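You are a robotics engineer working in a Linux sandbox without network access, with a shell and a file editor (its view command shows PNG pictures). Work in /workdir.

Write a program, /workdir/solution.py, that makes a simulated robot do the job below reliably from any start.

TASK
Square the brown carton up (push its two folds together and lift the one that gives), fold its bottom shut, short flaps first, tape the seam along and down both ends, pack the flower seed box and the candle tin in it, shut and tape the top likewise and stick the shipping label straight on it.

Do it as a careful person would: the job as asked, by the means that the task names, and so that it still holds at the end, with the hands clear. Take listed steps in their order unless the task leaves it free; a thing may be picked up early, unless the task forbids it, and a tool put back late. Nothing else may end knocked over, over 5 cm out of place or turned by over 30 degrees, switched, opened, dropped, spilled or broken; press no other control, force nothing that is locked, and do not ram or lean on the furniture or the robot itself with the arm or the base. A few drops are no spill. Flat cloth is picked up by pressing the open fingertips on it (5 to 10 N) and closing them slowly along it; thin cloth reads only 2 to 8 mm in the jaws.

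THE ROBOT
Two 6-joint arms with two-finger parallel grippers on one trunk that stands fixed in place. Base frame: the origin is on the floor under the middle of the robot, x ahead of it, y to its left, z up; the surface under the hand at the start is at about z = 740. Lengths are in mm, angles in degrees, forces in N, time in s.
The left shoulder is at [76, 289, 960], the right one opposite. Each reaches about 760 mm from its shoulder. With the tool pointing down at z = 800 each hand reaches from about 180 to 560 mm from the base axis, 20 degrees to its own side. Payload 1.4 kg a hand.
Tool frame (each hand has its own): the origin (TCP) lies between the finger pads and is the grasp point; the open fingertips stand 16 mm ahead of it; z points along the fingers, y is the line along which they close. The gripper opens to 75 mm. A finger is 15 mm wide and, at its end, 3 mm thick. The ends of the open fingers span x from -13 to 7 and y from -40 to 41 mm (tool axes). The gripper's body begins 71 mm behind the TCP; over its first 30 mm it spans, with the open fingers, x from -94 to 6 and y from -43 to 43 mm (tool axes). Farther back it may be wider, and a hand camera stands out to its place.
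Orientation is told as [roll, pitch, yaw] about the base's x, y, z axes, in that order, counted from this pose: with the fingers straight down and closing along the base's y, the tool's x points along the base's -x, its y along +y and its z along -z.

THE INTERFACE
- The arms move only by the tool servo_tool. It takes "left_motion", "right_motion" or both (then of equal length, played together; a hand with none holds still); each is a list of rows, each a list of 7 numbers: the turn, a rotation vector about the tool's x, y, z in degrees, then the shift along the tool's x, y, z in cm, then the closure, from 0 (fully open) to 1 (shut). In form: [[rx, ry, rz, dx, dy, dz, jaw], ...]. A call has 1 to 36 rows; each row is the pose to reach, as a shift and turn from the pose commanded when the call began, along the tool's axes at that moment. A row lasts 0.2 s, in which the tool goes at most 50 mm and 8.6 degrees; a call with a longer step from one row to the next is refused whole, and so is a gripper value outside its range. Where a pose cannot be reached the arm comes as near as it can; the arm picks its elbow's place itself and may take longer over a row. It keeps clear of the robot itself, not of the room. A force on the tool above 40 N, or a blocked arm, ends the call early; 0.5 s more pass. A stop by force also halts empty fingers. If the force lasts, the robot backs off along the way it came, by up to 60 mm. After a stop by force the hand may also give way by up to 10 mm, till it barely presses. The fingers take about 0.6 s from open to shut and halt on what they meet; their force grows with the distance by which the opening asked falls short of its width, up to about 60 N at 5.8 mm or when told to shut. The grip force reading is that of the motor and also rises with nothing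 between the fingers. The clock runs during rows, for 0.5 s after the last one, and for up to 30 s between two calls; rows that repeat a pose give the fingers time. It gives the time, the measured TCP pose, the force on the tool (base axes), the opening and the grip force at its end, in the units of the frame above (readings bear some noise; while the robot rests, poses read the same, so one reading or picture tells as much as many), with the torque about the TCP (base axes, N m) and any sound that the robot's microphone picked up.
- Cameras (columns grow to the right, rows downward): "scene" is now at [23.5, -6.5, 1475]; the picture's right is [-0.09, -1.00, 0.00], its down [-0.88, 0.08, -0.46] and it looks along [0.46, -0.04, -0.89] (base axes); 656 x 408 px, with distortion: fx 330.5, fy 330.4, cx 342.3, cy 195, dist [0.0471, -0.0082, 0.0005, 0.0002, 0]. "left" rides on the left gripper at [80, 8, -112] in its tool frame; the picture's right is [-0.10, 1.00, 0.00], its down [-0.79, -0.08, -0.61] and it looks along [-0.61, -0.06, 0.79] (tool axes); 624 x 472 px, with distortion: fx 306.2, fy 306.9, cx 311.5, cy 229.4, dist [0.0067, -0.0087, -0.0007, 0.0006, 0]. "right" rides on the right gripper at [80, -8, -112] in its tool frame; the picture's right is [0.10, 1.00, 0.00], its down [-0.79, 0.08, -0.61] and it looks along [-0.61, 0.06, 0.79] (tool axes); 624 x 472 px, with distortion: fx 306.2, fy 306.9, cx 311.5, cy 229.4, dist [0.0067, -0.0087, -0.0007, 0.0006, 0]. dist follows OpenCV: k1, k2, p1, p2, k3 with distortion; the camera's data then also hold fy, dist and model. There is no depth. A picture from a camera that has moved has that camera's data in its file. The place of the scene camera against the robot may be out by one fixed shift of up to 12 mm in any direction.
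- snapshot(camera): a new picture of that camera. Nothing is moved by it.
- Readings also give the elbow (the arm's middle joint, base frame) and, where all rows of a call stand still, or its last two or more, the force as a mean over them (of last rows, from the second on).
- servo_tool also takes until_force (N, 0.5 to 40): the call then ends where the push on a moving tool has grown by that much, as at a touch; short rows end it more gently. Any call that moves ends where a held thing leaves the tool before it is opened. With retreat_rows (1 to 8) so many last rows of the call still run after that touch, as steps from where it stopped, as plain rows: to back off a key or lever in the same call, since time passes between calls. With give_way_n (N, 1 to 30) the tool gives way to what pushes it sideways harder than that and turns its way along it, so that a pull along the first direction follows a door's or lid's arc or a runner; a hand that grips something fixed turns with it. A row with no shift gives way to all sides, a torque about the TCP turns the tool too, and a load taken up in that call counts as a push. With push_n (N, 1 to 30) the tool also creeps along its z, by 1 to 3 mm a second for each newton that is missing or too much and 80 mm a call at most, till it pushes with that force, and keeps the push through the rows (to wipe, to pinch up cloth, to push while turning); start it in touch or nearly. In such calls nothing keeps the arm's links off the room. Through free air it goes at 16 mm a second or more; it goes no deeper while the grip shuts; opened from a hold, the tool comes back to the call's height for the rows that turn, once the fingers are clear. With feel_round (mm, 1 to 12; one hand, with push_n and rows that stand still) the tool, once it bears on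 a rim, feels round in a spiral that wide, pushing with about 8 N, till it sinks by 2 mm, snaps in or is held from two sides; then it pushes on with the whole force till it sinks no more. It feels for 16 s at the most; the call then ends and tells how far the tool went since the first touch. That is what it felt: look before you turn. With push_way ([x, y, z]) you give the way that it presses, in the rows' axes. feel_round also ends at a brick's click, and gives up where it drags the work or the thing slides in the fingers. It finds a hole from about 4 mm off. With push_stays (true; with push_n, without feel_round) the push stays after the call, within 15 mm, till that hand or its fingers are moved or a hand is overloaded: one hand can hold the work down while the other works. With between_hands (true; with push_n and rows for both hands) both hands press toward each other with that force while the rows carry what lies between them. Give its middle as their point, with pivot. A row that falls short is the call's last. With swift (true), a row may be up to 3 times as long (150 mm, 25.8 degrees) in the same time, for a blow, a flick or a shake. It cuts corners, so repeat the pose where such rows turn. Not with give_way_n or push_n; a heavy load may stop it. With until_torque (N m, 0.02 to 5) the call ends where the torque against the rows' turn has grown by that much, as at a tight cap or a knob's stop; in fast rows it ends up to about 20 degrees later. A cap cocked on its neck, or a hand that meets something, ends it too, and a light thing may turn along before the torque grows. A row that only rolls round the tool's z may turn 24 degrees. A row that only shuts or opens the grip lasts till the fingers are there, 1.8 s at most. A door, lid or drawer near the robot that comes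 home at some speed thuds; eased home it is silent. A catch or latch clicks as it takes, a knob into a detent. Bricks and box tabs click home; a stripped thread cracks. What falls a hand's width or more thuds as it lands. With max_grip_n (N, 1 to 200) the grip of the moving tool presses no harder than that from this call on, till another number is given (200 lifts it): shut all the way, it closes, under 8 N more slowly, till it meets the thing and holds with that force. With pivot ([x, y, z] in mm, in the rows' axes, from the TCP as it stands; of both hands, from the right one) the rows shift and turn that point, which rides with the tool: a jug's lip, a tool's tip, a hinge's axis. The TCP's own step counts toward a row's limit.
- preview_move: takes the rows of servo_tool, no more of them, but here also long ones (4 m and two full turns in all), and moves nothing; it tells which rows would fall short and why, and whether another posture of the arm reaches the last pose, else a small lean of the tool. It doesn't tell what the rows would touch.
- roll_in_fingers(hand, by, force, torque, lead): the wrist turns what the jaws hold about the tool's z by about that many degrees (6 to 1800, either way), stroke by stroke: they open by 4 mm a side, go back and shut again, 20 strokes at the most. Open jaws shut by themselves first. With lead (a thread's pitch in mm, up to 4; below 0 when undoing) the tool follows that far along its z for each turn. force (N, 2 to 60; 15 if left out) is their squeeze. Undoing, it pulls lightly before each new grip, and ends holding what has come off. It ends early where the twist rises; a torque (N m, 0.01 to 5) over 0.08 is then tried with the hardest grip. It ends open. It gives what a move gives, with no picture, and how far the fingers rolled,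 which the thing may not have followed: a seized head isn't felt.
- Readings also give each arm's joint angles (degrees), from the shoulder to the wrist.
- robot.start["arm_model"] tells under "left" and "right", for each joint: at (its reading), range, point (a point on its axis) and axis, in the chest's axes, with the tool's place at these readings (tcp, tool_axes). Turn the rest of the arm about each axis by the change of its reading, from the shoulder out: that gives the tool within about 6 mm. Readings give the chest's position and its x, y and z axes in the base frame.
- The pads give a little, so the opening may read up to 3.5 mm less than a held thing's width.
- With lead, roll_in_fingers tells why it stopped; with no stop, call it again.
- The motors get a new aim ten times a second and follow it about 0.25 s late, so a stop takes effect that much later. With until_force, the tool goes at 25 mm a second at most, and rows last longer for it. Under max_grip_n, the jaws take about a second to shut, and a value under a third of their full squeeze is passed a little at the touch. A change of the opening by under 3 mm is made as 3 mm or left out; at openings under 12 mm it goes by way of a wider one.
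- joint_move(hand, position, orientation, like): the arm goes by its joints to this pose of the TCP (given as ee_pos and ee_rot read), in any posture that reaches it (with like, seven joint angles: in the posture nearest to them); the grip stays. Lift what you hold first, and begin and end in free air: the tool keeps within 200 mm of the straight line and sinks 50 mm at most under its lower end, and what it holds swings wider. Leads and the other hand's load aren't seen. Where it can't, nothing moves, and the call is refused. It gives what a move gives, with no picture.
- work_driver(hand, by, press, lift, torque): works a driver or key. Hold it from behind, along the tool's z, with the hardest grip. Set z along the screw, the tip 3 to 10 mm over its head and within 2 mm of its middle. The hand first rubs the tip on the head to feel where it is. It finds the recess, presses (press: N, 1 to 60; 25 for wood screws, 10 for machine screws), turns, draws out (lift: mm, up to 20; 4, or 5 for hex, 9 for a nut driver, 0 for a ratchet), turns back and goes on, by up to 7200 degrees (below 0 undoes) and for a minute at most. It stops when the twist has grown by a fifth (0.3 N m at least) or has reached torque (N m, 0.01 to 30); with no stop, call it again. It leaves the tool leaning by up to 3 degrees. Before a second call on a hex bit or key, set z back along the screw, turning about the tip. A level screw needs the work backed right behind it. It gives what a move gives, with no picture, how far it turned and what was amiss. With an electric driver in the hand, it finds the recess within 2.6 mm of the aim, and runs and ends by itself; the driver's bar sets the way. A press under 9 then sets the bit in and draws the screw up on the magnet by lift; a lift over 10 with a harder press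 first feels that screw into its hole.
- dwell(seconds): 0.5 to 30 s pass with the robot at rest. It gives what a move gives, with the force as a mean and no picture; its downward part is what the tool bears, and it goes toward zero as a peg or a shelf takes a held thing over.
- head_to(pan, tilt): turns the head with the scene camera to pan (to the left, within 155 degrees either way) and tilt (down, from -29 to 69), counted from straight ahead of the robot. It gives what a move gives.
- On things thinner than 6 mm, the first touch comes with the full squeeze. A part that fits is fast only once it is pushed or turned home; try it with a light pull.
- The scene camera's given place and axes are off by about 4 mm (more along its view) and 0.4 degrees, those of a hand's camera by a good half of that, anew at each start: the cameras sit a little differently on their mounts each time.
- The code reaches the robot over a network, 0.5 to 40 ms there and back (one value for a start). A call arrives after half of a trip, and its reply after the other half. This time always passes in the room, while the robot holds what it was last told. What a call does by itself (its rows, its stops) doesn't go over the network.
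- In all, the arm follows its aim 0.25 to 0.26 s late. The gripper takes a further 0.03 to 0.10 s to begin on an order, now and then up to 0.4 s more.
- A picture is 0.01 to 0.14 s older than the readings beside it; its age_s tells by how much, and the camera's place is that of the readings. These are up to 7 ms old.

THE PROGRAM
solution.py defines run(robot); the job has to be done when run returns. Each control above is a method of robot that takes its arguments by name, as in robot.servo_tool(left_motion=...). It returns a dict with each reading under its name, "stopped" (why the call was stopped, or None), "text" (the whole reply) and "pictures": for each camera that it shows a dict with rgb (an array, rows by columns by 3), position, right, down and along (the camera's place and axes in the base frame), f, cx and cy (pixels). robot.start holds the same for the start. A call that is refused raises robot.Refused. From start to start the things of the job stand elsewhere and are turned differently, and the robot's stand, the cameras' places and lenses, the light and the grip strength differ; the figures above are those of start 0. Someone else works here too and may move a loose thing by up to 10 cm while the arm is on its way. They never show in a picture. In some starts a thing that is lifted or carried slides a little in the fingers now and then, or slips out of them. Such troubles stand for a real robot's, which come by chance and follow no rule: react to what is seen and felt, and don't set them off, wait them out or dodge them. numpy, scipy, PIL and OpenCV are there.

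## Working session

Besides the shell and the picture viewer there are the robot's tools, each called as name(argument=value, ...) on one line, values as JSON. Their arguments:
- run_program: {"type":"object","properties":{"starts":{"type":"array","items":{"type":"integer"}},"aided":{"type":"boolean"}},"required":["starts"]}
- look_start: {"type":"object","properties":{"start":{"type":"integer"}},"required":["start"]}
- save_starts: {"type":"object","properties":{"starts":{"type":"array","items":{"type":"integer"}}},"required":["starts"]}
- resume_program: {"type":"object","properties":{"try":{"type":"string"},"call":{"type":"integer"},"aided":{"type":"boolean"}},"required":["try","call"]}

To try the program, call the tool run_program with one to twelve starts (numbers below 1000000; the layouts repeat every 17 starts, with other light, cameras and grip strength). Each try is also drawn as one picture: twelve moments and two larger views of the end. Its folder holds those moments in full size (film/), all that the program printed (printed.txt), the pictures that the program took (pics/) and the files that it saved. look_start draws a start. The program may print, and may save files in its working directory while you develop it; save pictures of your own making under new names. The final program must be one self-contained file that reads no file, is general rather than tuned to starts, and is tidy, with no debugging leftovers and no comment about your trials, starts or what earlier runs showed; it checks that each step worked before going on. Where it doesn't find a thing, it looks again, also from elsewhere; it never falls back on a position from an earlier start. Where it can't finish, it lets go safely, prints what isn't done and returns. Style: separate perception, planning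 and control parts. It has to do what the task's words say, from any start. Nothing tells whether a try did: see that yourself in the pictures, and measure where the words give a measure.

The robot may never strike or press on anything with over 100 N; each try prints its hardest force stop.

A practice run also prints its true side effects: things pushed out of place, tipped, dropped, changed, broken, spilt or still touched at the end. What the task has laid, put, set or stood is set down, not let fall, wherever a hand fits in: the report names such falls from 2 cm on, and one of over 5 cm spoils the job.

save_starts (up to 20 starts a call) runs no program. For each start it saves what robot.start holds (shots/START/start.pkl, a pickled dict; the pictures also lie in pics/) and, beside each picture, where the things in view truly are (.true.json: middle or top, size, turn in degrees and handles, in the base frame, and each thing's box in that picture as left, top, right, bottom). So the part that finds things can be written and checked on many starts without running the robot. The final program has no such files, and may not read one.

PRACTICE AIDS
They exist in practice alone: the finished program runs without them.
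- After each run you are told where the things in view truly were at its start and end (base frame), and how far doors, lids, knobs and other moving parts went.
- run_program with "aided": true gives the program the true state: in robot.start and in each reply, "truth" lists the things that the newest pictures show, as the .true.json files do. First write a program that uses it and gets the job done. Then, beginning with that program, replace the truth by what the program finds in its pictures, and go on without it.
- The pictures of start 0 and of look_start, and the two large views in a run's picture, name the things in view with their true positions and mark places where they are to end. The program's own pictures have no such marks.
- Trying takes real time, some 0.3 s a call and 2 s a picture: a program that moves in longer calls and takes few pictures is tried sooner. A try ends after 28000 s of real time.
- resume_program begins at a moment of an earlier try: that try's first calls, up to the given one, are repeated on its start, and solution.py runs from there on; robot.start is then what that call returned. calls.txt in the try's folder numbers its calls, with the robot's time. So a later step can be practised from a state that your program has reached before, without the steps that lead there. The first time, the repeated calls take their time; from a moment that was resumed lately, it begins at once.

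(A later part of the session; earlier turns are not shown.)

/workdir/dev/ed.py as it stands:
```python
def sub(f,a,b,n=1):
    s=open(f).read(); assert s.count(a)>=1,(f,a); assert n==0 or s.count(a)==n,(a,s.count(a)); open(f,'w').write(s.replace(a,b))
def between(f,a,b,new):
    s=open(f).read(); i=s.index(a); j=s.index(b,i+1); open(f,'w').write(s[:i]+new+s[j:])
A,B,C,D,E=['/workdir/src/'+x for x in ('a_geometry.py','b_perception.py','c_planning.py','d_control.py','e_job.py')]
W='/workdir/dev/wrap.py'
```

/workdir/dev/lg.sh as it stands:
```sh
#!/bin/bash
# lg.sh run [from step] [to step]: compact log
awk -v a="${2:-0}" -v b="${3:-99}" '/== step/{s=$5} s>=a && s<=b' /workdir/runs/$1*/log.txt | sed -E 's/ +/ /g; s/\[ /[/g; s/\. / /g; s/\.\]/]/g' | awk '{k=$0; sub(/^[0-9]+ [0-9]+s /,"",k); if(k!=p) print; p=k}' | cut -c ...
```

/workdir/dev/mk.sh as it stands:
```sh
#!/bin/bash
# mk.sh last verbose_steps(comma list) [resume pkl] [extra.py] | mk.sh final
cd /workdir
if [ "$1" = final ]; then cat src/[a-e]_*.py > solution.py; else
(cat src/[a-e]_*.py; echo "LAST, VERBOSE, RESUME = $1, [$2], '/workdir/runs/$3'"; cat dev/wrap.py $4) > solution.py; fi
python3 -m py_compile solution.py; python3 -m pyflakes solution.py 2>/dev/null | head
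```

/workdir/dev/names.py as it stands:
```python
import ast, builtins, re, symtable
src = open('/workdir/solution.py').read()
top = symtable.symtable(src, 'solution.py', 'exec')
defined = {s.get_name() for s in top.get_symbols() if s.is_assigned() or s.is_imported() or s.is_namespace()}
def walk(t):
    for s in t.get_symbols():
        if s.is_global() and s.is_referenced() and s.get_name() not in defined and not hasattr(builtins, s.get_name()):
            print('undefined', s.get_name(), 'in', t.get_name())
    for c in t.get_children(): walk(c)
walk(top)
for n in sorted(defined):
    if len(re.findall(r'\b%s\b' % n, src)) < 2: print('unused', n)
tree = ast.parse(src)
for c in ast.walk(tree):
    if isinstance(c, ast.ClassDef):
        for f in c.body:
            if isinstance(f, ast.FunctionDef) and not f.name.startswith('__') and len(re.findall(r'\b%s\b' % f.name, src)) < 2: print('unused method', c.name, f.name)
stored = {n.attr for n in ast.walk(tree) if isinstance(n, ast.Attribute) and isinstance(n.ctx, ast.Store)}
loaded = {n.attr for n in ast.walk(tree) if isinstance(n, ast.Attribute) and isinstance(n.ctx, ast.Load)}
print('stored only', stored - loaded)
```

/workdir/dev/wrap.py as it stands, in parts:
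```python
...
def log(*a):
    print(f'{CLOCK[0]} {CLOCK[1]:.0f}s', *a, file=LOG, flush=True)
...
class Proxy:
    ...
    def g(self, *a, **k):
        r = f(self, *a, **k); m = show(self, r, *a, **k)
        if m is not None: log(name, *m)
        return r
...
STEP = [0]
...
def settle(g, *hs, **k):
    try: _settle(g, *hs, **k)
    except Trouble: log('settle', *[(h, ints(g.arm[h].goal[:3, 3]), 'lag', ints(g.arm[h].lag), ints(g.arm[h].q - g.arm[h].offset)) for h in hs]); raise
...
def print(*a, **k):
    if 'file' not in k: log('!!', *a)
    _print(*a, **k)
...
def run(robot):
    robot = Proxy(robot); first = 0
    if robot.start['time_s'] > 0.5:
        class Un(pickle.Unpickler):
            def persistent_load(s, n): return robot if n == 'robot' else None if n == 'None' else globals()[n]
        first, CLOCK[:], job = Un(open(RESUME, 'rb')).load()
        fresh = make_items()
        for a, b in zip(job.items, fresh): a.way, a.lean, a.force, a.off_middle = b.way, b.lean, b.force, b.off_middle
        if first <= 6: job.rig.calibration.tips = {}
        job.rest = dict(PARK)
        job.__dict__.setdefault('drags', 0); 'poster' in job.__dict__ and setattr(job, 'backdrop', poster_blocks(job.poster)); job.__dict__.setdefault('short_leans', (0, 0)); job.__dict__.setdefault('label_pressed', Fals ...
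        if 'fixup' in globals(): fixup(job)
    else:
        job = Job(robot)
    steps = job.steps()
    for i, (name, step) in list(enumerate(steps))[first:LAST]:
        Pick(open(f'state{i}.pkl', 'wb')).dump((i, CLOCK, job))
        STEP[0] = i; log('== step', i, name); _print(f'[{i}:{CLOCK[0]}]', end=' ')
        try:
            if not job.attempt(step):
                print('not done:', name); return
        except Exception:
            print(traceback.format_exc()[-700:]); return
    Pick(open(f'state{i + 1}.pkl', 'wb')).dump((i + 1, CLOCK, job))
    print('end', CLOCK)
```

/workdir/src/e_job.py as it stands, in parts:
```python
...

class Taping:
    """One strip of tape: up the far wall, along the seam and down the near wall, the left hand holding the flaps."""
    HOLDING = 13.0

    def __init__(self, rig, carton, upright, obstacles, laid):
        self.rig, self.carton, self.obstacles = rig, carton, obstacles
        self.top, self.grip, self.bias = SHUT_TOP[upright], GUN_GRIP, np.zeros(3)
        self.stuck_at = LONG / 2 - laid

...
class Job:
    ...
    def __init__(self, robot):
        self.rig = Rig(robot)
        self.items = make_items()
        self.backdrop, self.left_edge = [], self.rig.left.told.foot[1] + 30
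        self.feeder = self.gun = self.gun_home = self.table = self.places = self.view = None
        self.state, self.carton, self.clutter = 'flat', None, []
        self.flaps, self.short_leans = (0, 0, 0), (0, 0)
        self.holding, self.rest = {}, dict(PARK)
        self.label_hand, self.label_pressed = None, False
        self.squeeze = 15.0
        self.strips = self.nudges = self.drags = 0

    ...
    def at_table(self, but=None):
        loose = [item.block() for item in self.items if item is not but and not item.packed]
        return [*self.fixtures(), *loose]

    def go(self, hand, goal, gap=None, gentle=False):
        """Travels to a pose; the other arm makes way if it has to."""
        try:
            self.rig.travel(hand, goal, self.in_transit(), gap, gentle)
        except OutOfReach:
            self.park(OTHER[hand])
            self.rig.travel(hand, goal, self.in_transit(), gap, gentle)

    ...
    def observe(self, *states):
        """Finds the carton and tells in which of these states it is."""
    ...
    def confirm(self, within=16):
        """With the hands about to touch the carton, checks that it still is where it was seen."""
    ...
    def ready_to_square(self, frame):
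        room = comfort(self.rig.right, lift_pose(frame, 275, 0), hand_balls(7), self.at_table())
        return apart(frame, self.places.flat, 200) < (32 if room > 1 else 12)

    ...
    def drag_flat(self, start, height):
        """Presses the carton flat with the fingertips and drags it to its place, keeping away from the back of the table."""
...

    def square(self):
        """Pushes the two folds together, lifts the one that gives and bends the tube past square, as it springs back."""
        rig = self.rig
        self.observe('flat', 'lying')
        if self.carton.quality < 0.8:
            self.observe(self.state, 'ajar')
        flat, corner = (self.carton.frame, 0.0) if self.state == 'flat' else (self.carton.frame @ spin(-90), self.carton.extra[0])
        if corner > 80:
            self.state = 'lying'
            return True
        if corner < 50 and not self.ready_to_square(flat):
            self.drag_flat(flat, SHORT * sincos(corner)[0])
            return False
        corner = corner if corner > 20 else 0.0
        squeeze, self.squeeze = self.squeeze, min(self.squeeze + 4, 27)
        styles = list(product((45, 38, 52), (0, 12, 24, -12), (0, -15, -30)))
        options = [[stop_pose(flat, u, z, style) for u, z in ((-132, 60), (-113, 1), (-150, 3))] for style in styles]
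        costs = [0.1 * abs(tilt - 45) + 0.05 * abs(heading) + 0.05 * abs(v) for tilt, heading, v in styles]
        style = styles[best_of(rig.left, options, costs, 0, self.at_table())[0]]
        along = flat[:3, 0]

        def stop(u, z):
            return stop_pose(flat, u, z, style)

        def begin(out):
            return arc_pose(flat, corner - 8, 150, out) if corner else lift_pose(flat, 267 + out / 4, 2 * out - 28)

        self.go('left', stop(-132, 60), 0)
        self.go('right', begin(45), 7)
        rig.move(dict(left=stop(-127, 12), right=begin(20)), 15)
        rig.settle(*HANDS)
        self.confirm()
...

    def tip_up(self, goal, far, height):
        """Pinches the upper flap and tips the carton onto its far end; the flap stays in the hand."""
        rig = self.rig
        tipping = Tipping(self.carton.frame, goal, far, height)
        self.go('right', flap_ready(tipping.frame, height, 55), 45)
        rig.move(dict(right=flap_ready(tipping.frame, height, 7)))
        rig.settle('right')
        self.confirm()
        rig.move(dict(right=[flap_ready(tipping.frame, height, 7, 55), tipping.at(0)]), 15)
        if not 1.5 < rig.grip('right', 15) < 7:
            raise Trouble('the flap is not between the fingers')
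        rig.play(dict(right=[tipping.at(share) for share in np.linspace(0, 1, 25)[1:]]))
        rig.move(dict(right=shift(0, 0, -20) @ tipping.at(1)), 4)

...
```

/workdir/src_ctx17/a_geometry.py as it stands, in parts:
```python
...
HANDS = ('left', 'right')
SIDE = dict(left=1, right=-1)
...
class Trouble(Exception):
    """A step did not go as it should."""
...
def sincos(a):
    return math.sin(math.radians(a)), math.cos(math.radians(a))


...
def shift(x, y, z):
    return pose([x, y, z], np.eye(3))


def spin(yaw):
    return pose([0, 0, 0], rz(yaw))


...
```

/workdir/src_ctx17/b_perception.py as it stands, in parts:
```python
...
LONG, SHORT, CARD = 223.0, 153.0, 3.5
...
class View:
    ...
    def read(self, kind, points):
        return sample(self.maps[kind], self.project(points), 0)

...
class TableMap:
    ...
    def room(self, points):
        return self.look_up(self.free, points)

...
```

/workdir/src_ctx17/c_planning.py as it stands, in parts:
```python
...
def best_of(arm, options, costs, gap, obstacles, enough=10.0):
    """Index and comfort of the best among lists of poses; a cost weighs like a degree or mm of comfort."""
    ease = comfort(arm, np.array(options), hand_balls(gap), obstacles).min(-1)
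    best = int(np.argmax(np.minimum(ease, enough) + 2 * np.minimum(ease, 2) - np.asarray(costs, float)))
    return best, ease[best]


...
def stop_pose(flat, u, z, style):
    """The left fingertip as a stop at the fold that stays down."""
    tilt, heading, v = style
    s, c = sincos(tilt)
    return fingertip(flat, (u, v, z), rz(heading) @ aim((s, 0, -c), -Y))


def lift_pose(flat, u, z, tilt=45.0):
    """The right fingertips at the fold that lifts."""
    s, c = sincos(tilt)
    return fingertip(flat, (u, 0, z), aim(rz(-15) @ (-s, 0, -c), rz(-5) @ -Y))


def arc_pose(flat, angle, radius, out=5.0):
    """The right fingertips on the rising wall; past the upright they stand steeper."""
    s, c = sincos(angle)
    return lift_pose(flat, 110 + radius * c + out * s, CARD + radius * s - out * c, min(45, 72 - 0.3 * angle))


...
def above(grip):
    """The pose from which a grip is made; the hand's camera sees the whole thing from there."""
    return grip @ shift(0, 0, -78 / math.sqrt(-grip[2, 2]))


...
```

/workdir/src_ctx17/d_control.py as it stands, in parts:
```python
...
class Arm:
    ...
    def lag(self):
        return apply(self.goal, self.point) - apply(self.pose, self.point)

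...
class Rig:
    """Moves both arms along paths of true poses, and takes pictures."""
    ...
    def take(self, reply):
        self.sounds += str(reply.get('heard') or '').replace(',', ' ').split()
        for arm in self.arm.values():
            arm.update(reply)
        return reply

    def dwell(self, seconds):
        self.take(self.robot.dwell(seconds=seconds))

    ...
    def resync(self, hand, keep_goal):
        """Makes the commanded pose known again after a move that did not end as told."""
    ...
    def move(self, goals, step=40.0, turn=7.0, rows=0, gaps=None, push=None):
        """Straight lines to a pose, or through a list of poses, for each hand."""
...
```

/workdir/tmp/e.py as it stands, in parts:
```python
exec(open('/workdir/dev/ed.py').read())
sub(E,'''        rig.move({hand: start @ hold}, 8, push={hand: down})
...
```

resume_program(try="120_start167", call=341)

```text
start 167: the program ran to its end; ended at 821 s after 356 calls; force stops 0; side effects: none; picture: runs/125_start167/film.png
truly, at the start (base frame, mm): flower seed box middle [502.0, 65.0, 760.0], turned -51.0 degrees; brown carton inside top [506.0, -318.0, 818.0], turned -115.0 degrees; candle tin middle [425.0, -84.0, 761.0], turned -43.0 degrees; shipping label middle [657.0, 19.0, 815.0], turned -95.0 degrees; brown carton front bottom flap middle [466.0, -300.0, 742.0], turned to 0.0 degrees (shut 90.0, open 0.0); brown carton left bottom flap middle [484.0, -270.0, 748.0], turned to 0.0 degrees (shut 90.0, open 0.0); brown carton back bottom flap middle [404.0, -436.0, 751.0], turned to 0.0 degrees (shut 90.0, open 0.0); brown carton right bottom flap middle [393.0, -470.0, 744.0], turned to -0.0 degrees (shut 90.0, open 0.0); brown carton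 left wall middle [561.0, -305.0, 748.0], turned to 2.0 degrees (shut 90.0, open 0.0); brown carton back wall middle [484.0, -473.0, 751.0], turned to 178.0 degrees (shut 90.0, open 0.0); spare tape roll middle [485.0, 255.0, 764.0], turned -90.0 degrees; brown carton left top flap middle [639.0, -340.0, 748.0], turned to 0.0 degrees (shut 90.0, open 0.0); brown carton front top flap middle [628.0, -374.0, 742.0], turned to 0.0 degrees (shut 90.0, open 0.0); brown carton back top flap middle [565.0, -510.0, 751.0], turned to 0.0 degrees (shut 90.0, open 0.0); label feeder middle [683.0, 17.0, 777.0], turned -95.0 degrees
truly, at the end (base frame, mm): brown carton middle [387.0, -709.0, 2.0], turned 133.0 degrees; flower seed box middle [357.0, 219.0, 760.0], turned 2.0 degrees; brown carton inside top [420.0, -678.0, 78.0], turned 133.0 degrees; candle tin middle [628.0, 314.0, 767.0], turned -112.0 degrees; shipping label middle [657.0, 19.0, 815.0], turned -95.0 degrees; spare tape roll middle [485.0, 255.0, 764.0], turned -90.0 degrees
truly, parts that move: brown carton front bottom flap turns from 90 (shut) to 0 (open) degrees: 0 at the start, 0 to 1.2 on the way, 1.1 at the end; brown carton left bottom flap turns from 90 (shut) to 0 (open) degrees: 0 at the start, -1.1 to 0.4 on the way, -0.7 at the end; brown carton back bottom flap turns from 90 (shut) to 0 (open) degrees: 0 at the start, -6.9 to 0 on the way, -0.8 at the end; brown carton right bottom flap turns from 90 (shut) to 0 (open) degrees: -0 at the start, -0 to 6.9 on the way, 0.7 at the end; brown carton left wall turns from 90 (shut) to 0 (open) degrees: 2 at the start, 2 to 94.6 on the way, 71.3 at the end; brown carton back wall turns from 90 (shut) to 0 (open) degrees: 178 at the start, 85.4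 to 178 on the way, 108.7 at the end; brown carton left top flap turns from 90 (shut) to 0 (open) degrees: 0 at the start, -4.4 to 0.1 on the way, -0.7 at the end; brown carton front top flap turns from 90 (shut) to 0 (open) degrees: 0 at the start, 0 to 4.8 on the way, 1 at the end
[7:294] trouble: the right arm has no free way
trouble: the right arm has no free way
trouble: the right arm has no free way
trouble: the right arm has no free way
not done: square the carton up
```

```bash
cd /workdir && dev/lg.sh 125_start167 7 7 | cut -c1-170 | head -60
```

```text
294 391s == step 7 square the carton up
295 391s find carton [442 -3.3 -81.1] [] q0.66
295 391s observe flat
295 391s find carton [441.2 -0.7 6.4] [31] q0.96
295 391s observe ajar
297 396s held_up -2,2,0
299 402s held_up -3,-1,-1
304 404s refit q0.96 d1
314 416s held_up 1,-1,0
316 419s held_up 1,2,-1
317 419s find carton [466.5 -114 -86.9] [] q0.95
317 419s observe flat
319 424s held_up -4,1,-1
321 427s held_up -1,1,-3
330 430s refit q0.94 d2
332 432s play TOUCH [0.3 0.8 -0.3] [0.9 -2.8 7 ]
334 434s play TOUCH [1.3 -5.9 2.2] [0.7 5.8 7.9]
367 479s held_up 1,0,-1
369 481s held_up -1,0,-2
370 481s find carton [462.2 56.9 -92.8] [] q0.61
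370 481s observe flat
370 481s find carton [464.4 61.2 -6.6] [27] q0.76
370 481s observe ajar
372 486s held_up -4,0,-7
374 490s held_up 1,2,1
383 493s refit q0.82 d3
393 507s held_up -1,0,-3
395 510s held_up 1,1,-2
396 510s find carton [457 -118.4 -81.7] [] q0.96
396 510s observe flat
398 515s held_up -4,5,-6
400 518s held_up 1,1,0
405 520s refit q0.96 d2
415 528s held_up -1,0,-1
417 532s held_up -2,1,-2
418 532s find carton [448.7 -114.7 -88.3] [] q0.95
418 532s observe flat
420 536s held_up -3,2,-2
422 539s held_up -3,1,0
431 543s refit q0.94 d3
433 544s play TOUCH [4.7 1.2 -0.3] [0.1 -1.8 6.8]
435 546s play TOUCH [4.6 -1.7 0.2] [1.1 6.2 7.9]
468 591s held_up 0,0,-2
470 594s held_up 1,1,-4
471 594s find carton [461.6 9.4 -88.5] [] q0.68
471 594s observe flat
471 594s find carton [462 10.6 0.8] [30] q0.96
471 594s observe ajar
473 598s held_up -3,0,-5
475 602s held_up 0,0,2
482 604s refit q0.95 d1
492 617s held_up 1,0,-2
494 620s held_up -1,-1,-2
495 620s find carton [465.7 -111.6 -87.6] [] q0.94
495 620s observe flat
497 625s held_up -2,-1,-1
499 628s held_up -2,2,-5
508 632s refit q0.94 d2
510 633s play TOUCH [2.1 0.7 -0 ] [-0.6 -1 6.7]
512 635s play TOUCH [0.6 -6.6 0.1] [-0.3 4.5 7.5]
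```

View /workdir/runs/125_start167/film.png

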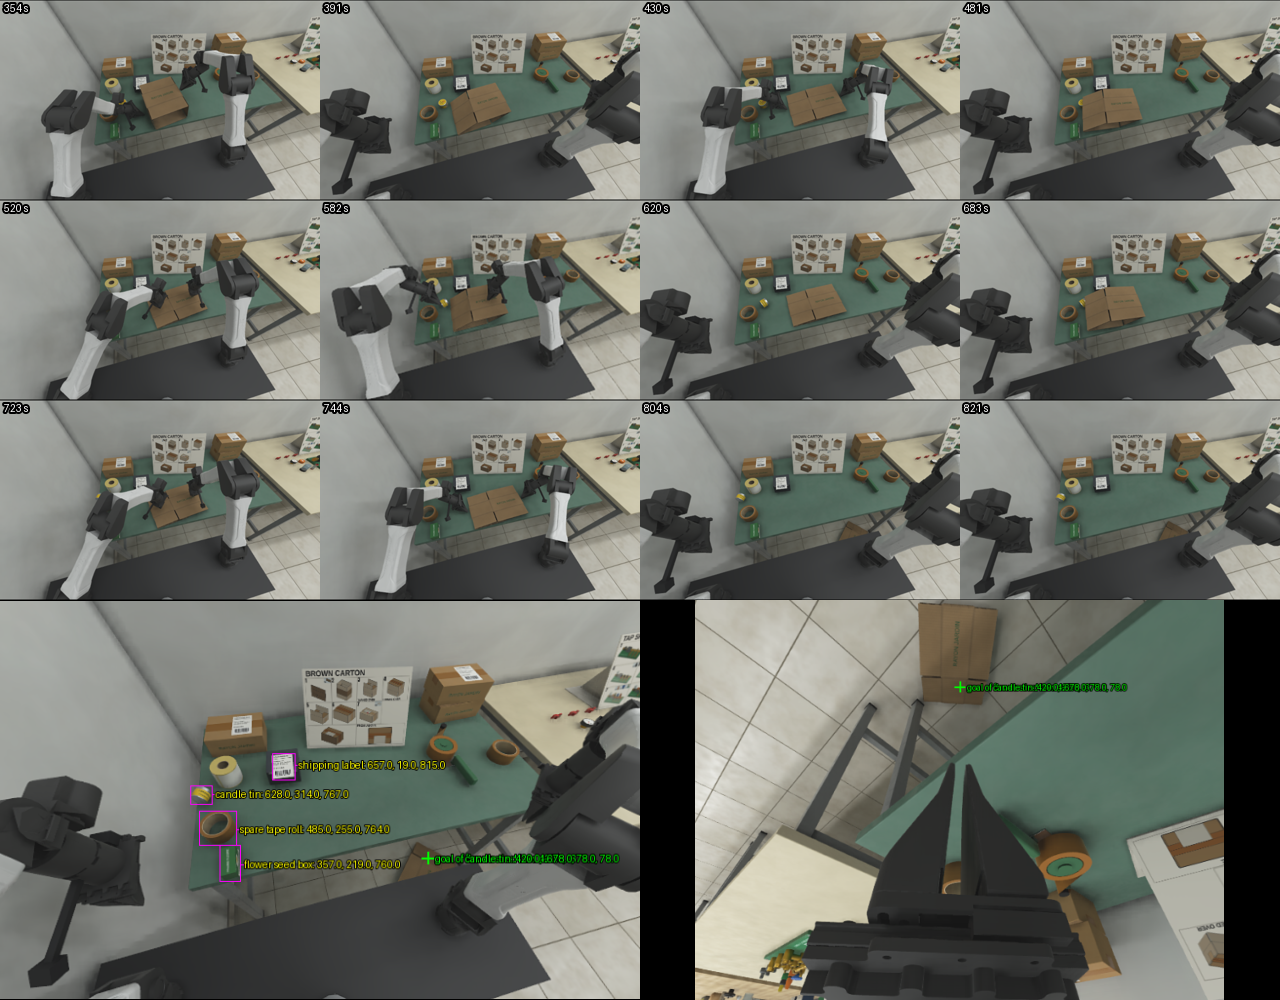

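```bash
cd /workdir; python3 - <<'EOF'
import glob,re
out=[]
for f in sorted(glob.glob('runs/1[012]*/log.txt')):
    t=[l for l in open(f) if 'TOUCH' in l]
    for l in t[1::2]:
        v=[float(x) for x in re.findall(r'-?\d+\.\d*', l.split('TOUCH')[1])]
        out.append(round(v[4]-v[1]))
print(out)
exec(open('dev/ed.py').read())
between(E, "    def square(self):", "    def tip_up(", '''    def square(self):
        if self.observe('flat', 'lying') == 'flat' and self.squarings or self.carton.quality < 0.8:
            self.observe(self.state, 'ajar') if self.state == 'lying' else self.observe('ajar')
        flat, corner = (self.carton.frame, 0.0) if self.state == 'flat' else (self.carton.frame @ spin(-90), self.carton.extra[0])
        if corner > 80:
            self.state = 'lying'
            return True
        if corner < 50 and not self.ready_to_square(flat):
            self.drag_flat(flat, SHORT * sincos(corner)[0])
            return False
        squaring = Squaring(self.rig, flat, corner, plan_stop(self.rig.left, flat, self.at_table()))
        for hand, ready in squaring.ready(45).items():
            self.go(hand, ready, squaring.gaps[hand])
        self.rig.move(squaring.ready(0), 15)
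        self.rig.settle(*HANDS)
        self.confirm()
        self.squarings += 1
        squaring.push_folds(15 if self.squarings == 1 else 19)
        squaring.lift()
        self.state, self.carton.frame = 'lying', flat @ spin(90)
        squaring.bend_over()
        return False

''')
sub(E, "        self.squeeze = 15.0\n        self.strips = self.nudges = self.drags = 0", "        self.squarings = self.strips = self.nudges = self.drags = 0")
sub(E, "class Taping:", '''class Squaring:
    """Opens the flat carton to a tube: the left fingertip stops one fold, the notch between the right ones takes the other."""
    NOTCH = 7.0

    def __init__(self, rig, flat, corner, style):
        self.rig, self.flat, self.style, self.along = rig, flat, style, flat[:3, 0]
        self.corner = corner if corner > 3 else 0.0
        self.gaps = dict(left=0, right=28 if self.corner else self.NOTCH)

    def stop(self, u, z):
        return stop_pose(self.flat, u, z, self.style)

    def at_fold(self, z):
        return shift(0, 0, z) @ arc_pose(self.flat, self.corner, 151, 0)

    def ready(self, z):
        right = self.at_fold(10 + z) if self.corner else lift_pose(self.flat, 272 + z / 8, 12 + z)
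        return dict(left=self.stop(-127 - z / 8, 12 + z), right=right)

    def squeeze(self, right, force, down=(4, 0), **how):
        push = {hand: SIDE[hand] * force * self.along - weight * Z for hand, weight in zip(HANDS, down)}
        self.rig.move(dict(left=self.stop(-113, 1), right=right), push=push, **how)

    def check_caught(self, within):
        if (self.rig.right.lag - self.rig.left.lag) @ self.along > within:
            raise Trouble('the fingertips have missed a fold')

    def push_folds(self, force):
        """A fold that lies on the table is taken from the side, one that has risen already from above."""
        rig, flat = self.rig, self.flat
        if self.corner:
            rig.move(dict(left=self.stop(-127, 0), right=self.at_fold(-11)), 3, push=dict(left=-2 * Z))
            self.squeeze(self.at_fold(-9), 2, (4, 1), rows=6)
            self.squeeze(self.at_fold(-2), 2, (4, 1), rows=6, gaps=dict(right=self.NOTCH + 2))
            self.check_caught(12)
        else:
            rig.move(dict(left=self.stop(-127, 0), right=lift_pose(flat, 270, -1)), 3, push=dict(left=-2 * Z, right=-1 * Z))
            self.squeeze(lift_pose(flat, 264, -1), 6, (4, 2), rows=6)
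            self.check_caught(9)
            self.squeeze(lift_pose(flat, 264, 10), force, (0.35 * force, 0), rows=4)
            self.check_caught(22)

    def lift(self):
        """Lifts the fold till the tube leans past square, and bears down on it so that it does not slide without the stop."""
        rig, flat = self.rig, self.flat
        for angle, force in ((12, 12), (25, 6), (45, 3), (70, 1), (90, 0)):
            if angle > self.corner + 9:
                self.squeeze(arc_pose(flat, angle, np.interp(angle, (45, 90), (150, 143))), force, step=10)
        for angle, force in ((95, 4), (free_lean(self.style), 8)):
            rig.move(dict(right=arc_pose(flat, angle, 141, 6)), rows=3, push=dict(right=-force * Z))
        if rig.right.lag[2] > 6:
            rig.move(dict(right=[arc_pose(flat, angle, 135) for angle in (85, 65, 45, 25)]), 10, push=dict(right=0 * Z))
            raise Trouble('the fold has slipped from the fingertips')

    def bend_over(self):
        """Takes the stop away and holds the tube well past square for a while, as its creases spring back."""
        rig, flat = self.rig, self.flat
        rig.move(dict(left=self.stop(-113, 2)), push=dict(left=0 * Z))
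        rig.move(dict(left=self.stop(-150, 3), right=arc_pose(flat, 110, 143)), 8, rows=5, push=dict(right=-6 * Z))
        rig.move(dict(left=[self.stop(-190, 90), self.stop(-260, 150)]), 25)
        for angle, force in ((125, 4), (137, 3)):
            rig.move(dict(right=arc_pose(flat, angle, 143)), 8, push=dict(right=-force * Z))
        rig.dwell(17)
        rig.move(dict(right=[arc_pose(flat, angle, 143) for angle in (130, 115, 100, 90)]), 10, push=dict(right=-1 * Z))
        rig.move(dict(right=[arc_pose(flat, 80, 170), lift_pose(flat, 200, 200)]), 10, push=dict(right=0 * Z))


class Taping:''')
sub(C, '''def lift_pose(flat''', '''def plan_stop(arm, flat, obstacles):
    """The tilt, the heading and the place along the fold with which the stop has most room."""
    styles = list(product((45, 38, 52), (0, 12, 24, -12), (0, -15, -30)))
    options = [[stop_pose(flat, u, z, style) for u, z in ((-132, 60), (-113, 1), (-150, 3))] for style in styles]
    costs = [0.1 * abs(tilt - 45) + 0.05 * abs(heading) + 0.05 * abs(v) for tilt, heading, v in styles]
    return styles[best_of(arm, options, costs, 0, obstacles)[0]]


def free_lean(style):
    """How far the tube may lean toward the hand that stops it."""
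    tilt, heading, _ = style
    return np.clip(61 + tilt + min(heading, 0), 95, 100)


def lift_pose(flat''')
EOF
cat > dev/x_sq.py <<'EOF'
_play = Rig.play
def play(g, *a, **k):
    r = _play(g, *a, **k)
    if SQ[0] == 1 and STEP[0] == 7: g.robot.snapshot(camera='scene')
    return r
Rig.play = play
SQ = [0]
_pf = Squaring.push_folds
def pf(j, *a):
    SQ[0] += 1
    if SQ[0] > 1: raise RuntimeError('once')
    log('SQUARING', j.corner, j.style)
    _pf(j, *a)
Squaring.push_folds = pf
def fixup(job):
    job.rig.take(job.rig.robot.start); job.view = None; job.squarings = 1
    for h in HANDS: job.rig.resync(h, False)
EOF
sed -i "s/job.__dict__.setdefault('drags', 0);/job.__dict__.setdefault('drags', 0); job.__dict__.setdefault('squarings', 0);/" dev/wrap.py
dev/mk.sh final; python3 dev/names.py; dev/mk.sh 8 7 120_start167/state7.pkl dev/x_sq.py
```

```text
[3, 3, 3, 1, 1, 2, 5, 3, 2, 1, 1, 0, 3, 6, 2, 6, 2, 4, 2, 2, 6, 1, 2, 2, 1, 1, 3, 2, 5, 6, 4, 1, 2, 7, 9, 2, 2, 12, 8, 11, 8]
stored only set()
```

resume_program(try="120_start167", call=341, aided=true)

```text
start 167: the program ran to its end; ended at 484 s after 98 calls; force stops 0; side effects: none; picture: runs/126_start167/film.png
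truly, at the start (base frame, mm): flower seed box middle [502.0, 65.0, 760.0], turned -51.0 degrees; brown carton inside top [506.0, -318.0, 818.0], turned -115.0 degrees; candle tin middle [425.0, -84.0, 761.0], turned -43.0 degrees; shipping label middle [657.0, 19.0, 815.0], turned -95.0 degrees; brown carton front bottom flap middle [466.0, -300.0, 742.0], turned to 0.0 degrees (shut 90.0, open 0.0); brown carton left bottom flap middle [484.0, -270.0, 748.0], turned to 0.0 degrees (shut 90.0, open 0.0); brown carton back bottom flap middle [404.0, -436.0, 751.0], turned to 0.0 degrees (shut 90.0, open 0.0); brown carton right bottom flap middle [393.0, -470.0, 744.0], turned to -0.0 degrees (shut 90.0, open 0.0); brown carton left wall middle [561.0, -305.0, 748.0], turned to 2.0 degrees (shut 90.0, open 0.0); brown carton back wall middle [484.0, -473.0, 751.0], turned to 178.0 degrees (shut 90.0, open 0.0); spare tape roll middle [485.0, 255.0, 764.0], turned -90.0 degrees; brown carton left top flap middle [639.0, -340.0, 748.0], turned to 0.0 degrees (shut 90.0, open 0.0); brown carton front top flap middle [628.0, -374.0, 742.0], turned to 0.0 degrees (shut 90.0, open 0.0); brown carton back top flap middle [565.0, -510.0, 751.0], turned to 0.0 degrees (shut 90.0, open 0.0); label feeder middle [683.0, 17.0, 777.0], turned -95.0 degrees
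truly, at the end (base frame, mm): brown carton middle [468.0, -141.0, 742.0], turned -87.0 degrees; flower seed box middle [357.0, 219.0, 760.0], turned 2.0 degrees; brown carton inside top [424.0, -143.0, 818.0], turned -87.0 degrees; candle tin middle [542.0, 166.0, 761.0], turned -149.0 degrees; shipping label middle [657.0, 19.0, 815.0], turned -95.0 degrees; spare tape roll middle [485.0, 255.0, 764.0], turned -90.0 degrees; brown carton right bottom flap middle [388.0, -253.0, 818.0], turned to -0.0 degrees (shut 90.0, open 0.0); brown carton left bottom flap middle [378.0, -29.0, 819.0], turned to 0.3 degrees (shut 90.0, open 0.0); brown carton right wall middle [473.0, -249.0, 819.0], turned to 92.8 degrees (shut 90.0, open 0.0); brown carton back bottom flap middle [379.0, -137.0, 895.0], turned to 0.0 degrees (shut 90.0, open 0.0); brown carton left wall middle [463.0, -25.0, 819.0], turned to 92.8 degrees (shut 90.0, open 0.0)
truly, parts that move: brown carton front bottom flap turns from 90 (shut) to 0 (open) degrees: 0 at the start, 0 to 0 on the way, 0 at the end; brown carton left bottom flap turns from 90 (shut) to 0 (open) degrees: 0 at the start, 0 to 0.4 on the way, 0.3 at the end; brown carton back bottom flap turns from 90 (shut) to 0 (open) degrees: 0 at the start, 0 to 0 on the way, 0 at the end; brown carton right bottom flap turns from 90 (shut) to 0 (open) degrees: -0 at the start, -0 to -0 on the way, -0 at the end; brown carton left wall turns from 90 (shut) to 0 (open) degrees: 2 at the start, 2 to 135 on the way, 92.8 at the end; brown carton back wall turns from 90 (shut) to 0 (open) degrees: 178 at the start, 45 to 178 on the way, 87.2 at the end; brown carton left top flap turns from 90 (shut) to 0 (open) degrees: 0 at the start, 0 to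 0 on the way, 0 at the end; brown carton front top flap turns from 90 (shut) to 0 (open) degrees: 0 at the start, 0 to 0 on the way, 0 at the end
[7:294] end [390, 483.5]
```

```bash
cd /workdir && grep -E 'find|observe|!!' runs/126_start167/log.txt | cut -c1-120; sed -n '/SQUARING/,$p' runs/126_start167/log.txt | grep -v TOUCH | cut -d' ' -f3- | cut -c1-150 | head -34
```

```text
295 391s find carton [442.   -2.9 -81.3] [] q0.68
295 391s observe flat
295 391s find carton [441.5  -1.    6.5] [31.] q0.96
321 420s find carton [ 466.2 -112.2  -86.9] [] q0.95
321 420s observe flat
321 420s find carton [ 466.1 -110.4    2.9] [5.] q0.97
390 484s find carton [ 468.3 -143.4    2.8] [93.] q0.94
390 484s observe lying
390 484s !! end [390, 483.5]
SQUARING 5.141576959705555 (38, 0, 0)
play L 459,18,740 lag 2,0,1 F -1,0,2 | R 485,-375,756 lag -5,3,-9 F -3,1,3 |
   pic w=7 c[465, -110, 744] y-87 t1
play L 462,13,740 lag 0,-9,2 F -2,5,6 | R 485,-372,756 lag -5,1,-7 F 2,-3,2 |
   pic w=7 c[465, -110, 744] y-87 t1
play L 462,13,740 lag 0,-9,1 F -2,5,6 | R 483,-370,758 lag -2,-1,-2 F 1,-2,0 |
   pic w=6 c[466, -110, 748] y-87 t3
play L 464,5,741 lag -2,-2,1 F -1,7,3 | R 477,-350,810 lag 3,-9,-7 F 2,-5,1 |
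   pic w=23 c[467, -105, 742] y-89 t0
play L 465,6,741 lag -3,-3,1 F 0,4,4 | R 477,-324,851 lag 2,-6,-4 F 2,-2,0 |
   pic w=42 c[466, -105, 742] y-88 t0
play L 465,7,740 lag -3,-4,2 F 0,2,4 | R 479,-279,886 lag -3,3,-6 F 1,-2,1 |
   pic w=64 c[467, -106, 742] y-88 t0
play L 465,7,740 lag -3,-4,2 F -1,2,4 | R 477,-230,900 lag -4,3,-13 F 2,-3,3 |
   pic w=85 c[467, -106, 743] y-88 t1
play R 477,-216,900 lag -4,1,-14 F 2,-3,8 |
   pic w=90 c[467, -106, 743] y-88 t1
play R 476,-204,898 lag -4,-1,-14 F 1,-2,10 |
   pic w=95 c[467, -106, 743] y-88 t1
play L 465,7,741 lag -3,-3,1 F -1,2,0 |
   pic w=95 c[467, -106, 743] y-88 t1
play L 461,38,742 lag -1,2,2 F 2,-1,-1 | R 475,-172,893 lag -4,-5,-12 F 1,1,7 |
   pic w=107 c[467, -106, 742] y-88 t0
play L 457,151,891 lag -2,-1,0 F -1,0,-1 |
   pic w=107 c[467, -106, 742] y-88 t0
play R 474,-134,875 lag -5,-9,-11 F -1,2,6 |
   pic w=123 c[467, -106, 742] y-88 t0
play R 474,-115,857 lag -6,-5,-12 F -1,1,4 |
   pic w=135 c[467, -113, 742] y-88 t0
play R 476,-224,899 lag -3,-2,-11 F 0,0,1 |
   pic w=101 c[468, -141, 742] y-87 t0
play R 480,-313,945 lag -2,2,-5 F -3,2,-1 |
   pic w=93 c[468, -141, 742] y-87 t0
play R 201,-523,979 lag 0,2,-3 F 0,-1,0 |
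```

```bash
cd /workdir && python3 - <<'EOF'
exec(open('dev/ed.py').read())
sub(E, "            self.check_caught(9)\n", "")
between(E, "        if self.observe('flat', 'lying') == 'flat' and self.squarings", "        flat, corner = (self.carton.frame, 0.0)", '''        self.observe('flat', 'lying')
        if self.squarings and (self.state == 'flat' or self.carton.quality < 0.8):
            self.observe('ajar', 'lying')
''')
EOF
dev/mk.sh 17 ""
```

```text
(no output)
```

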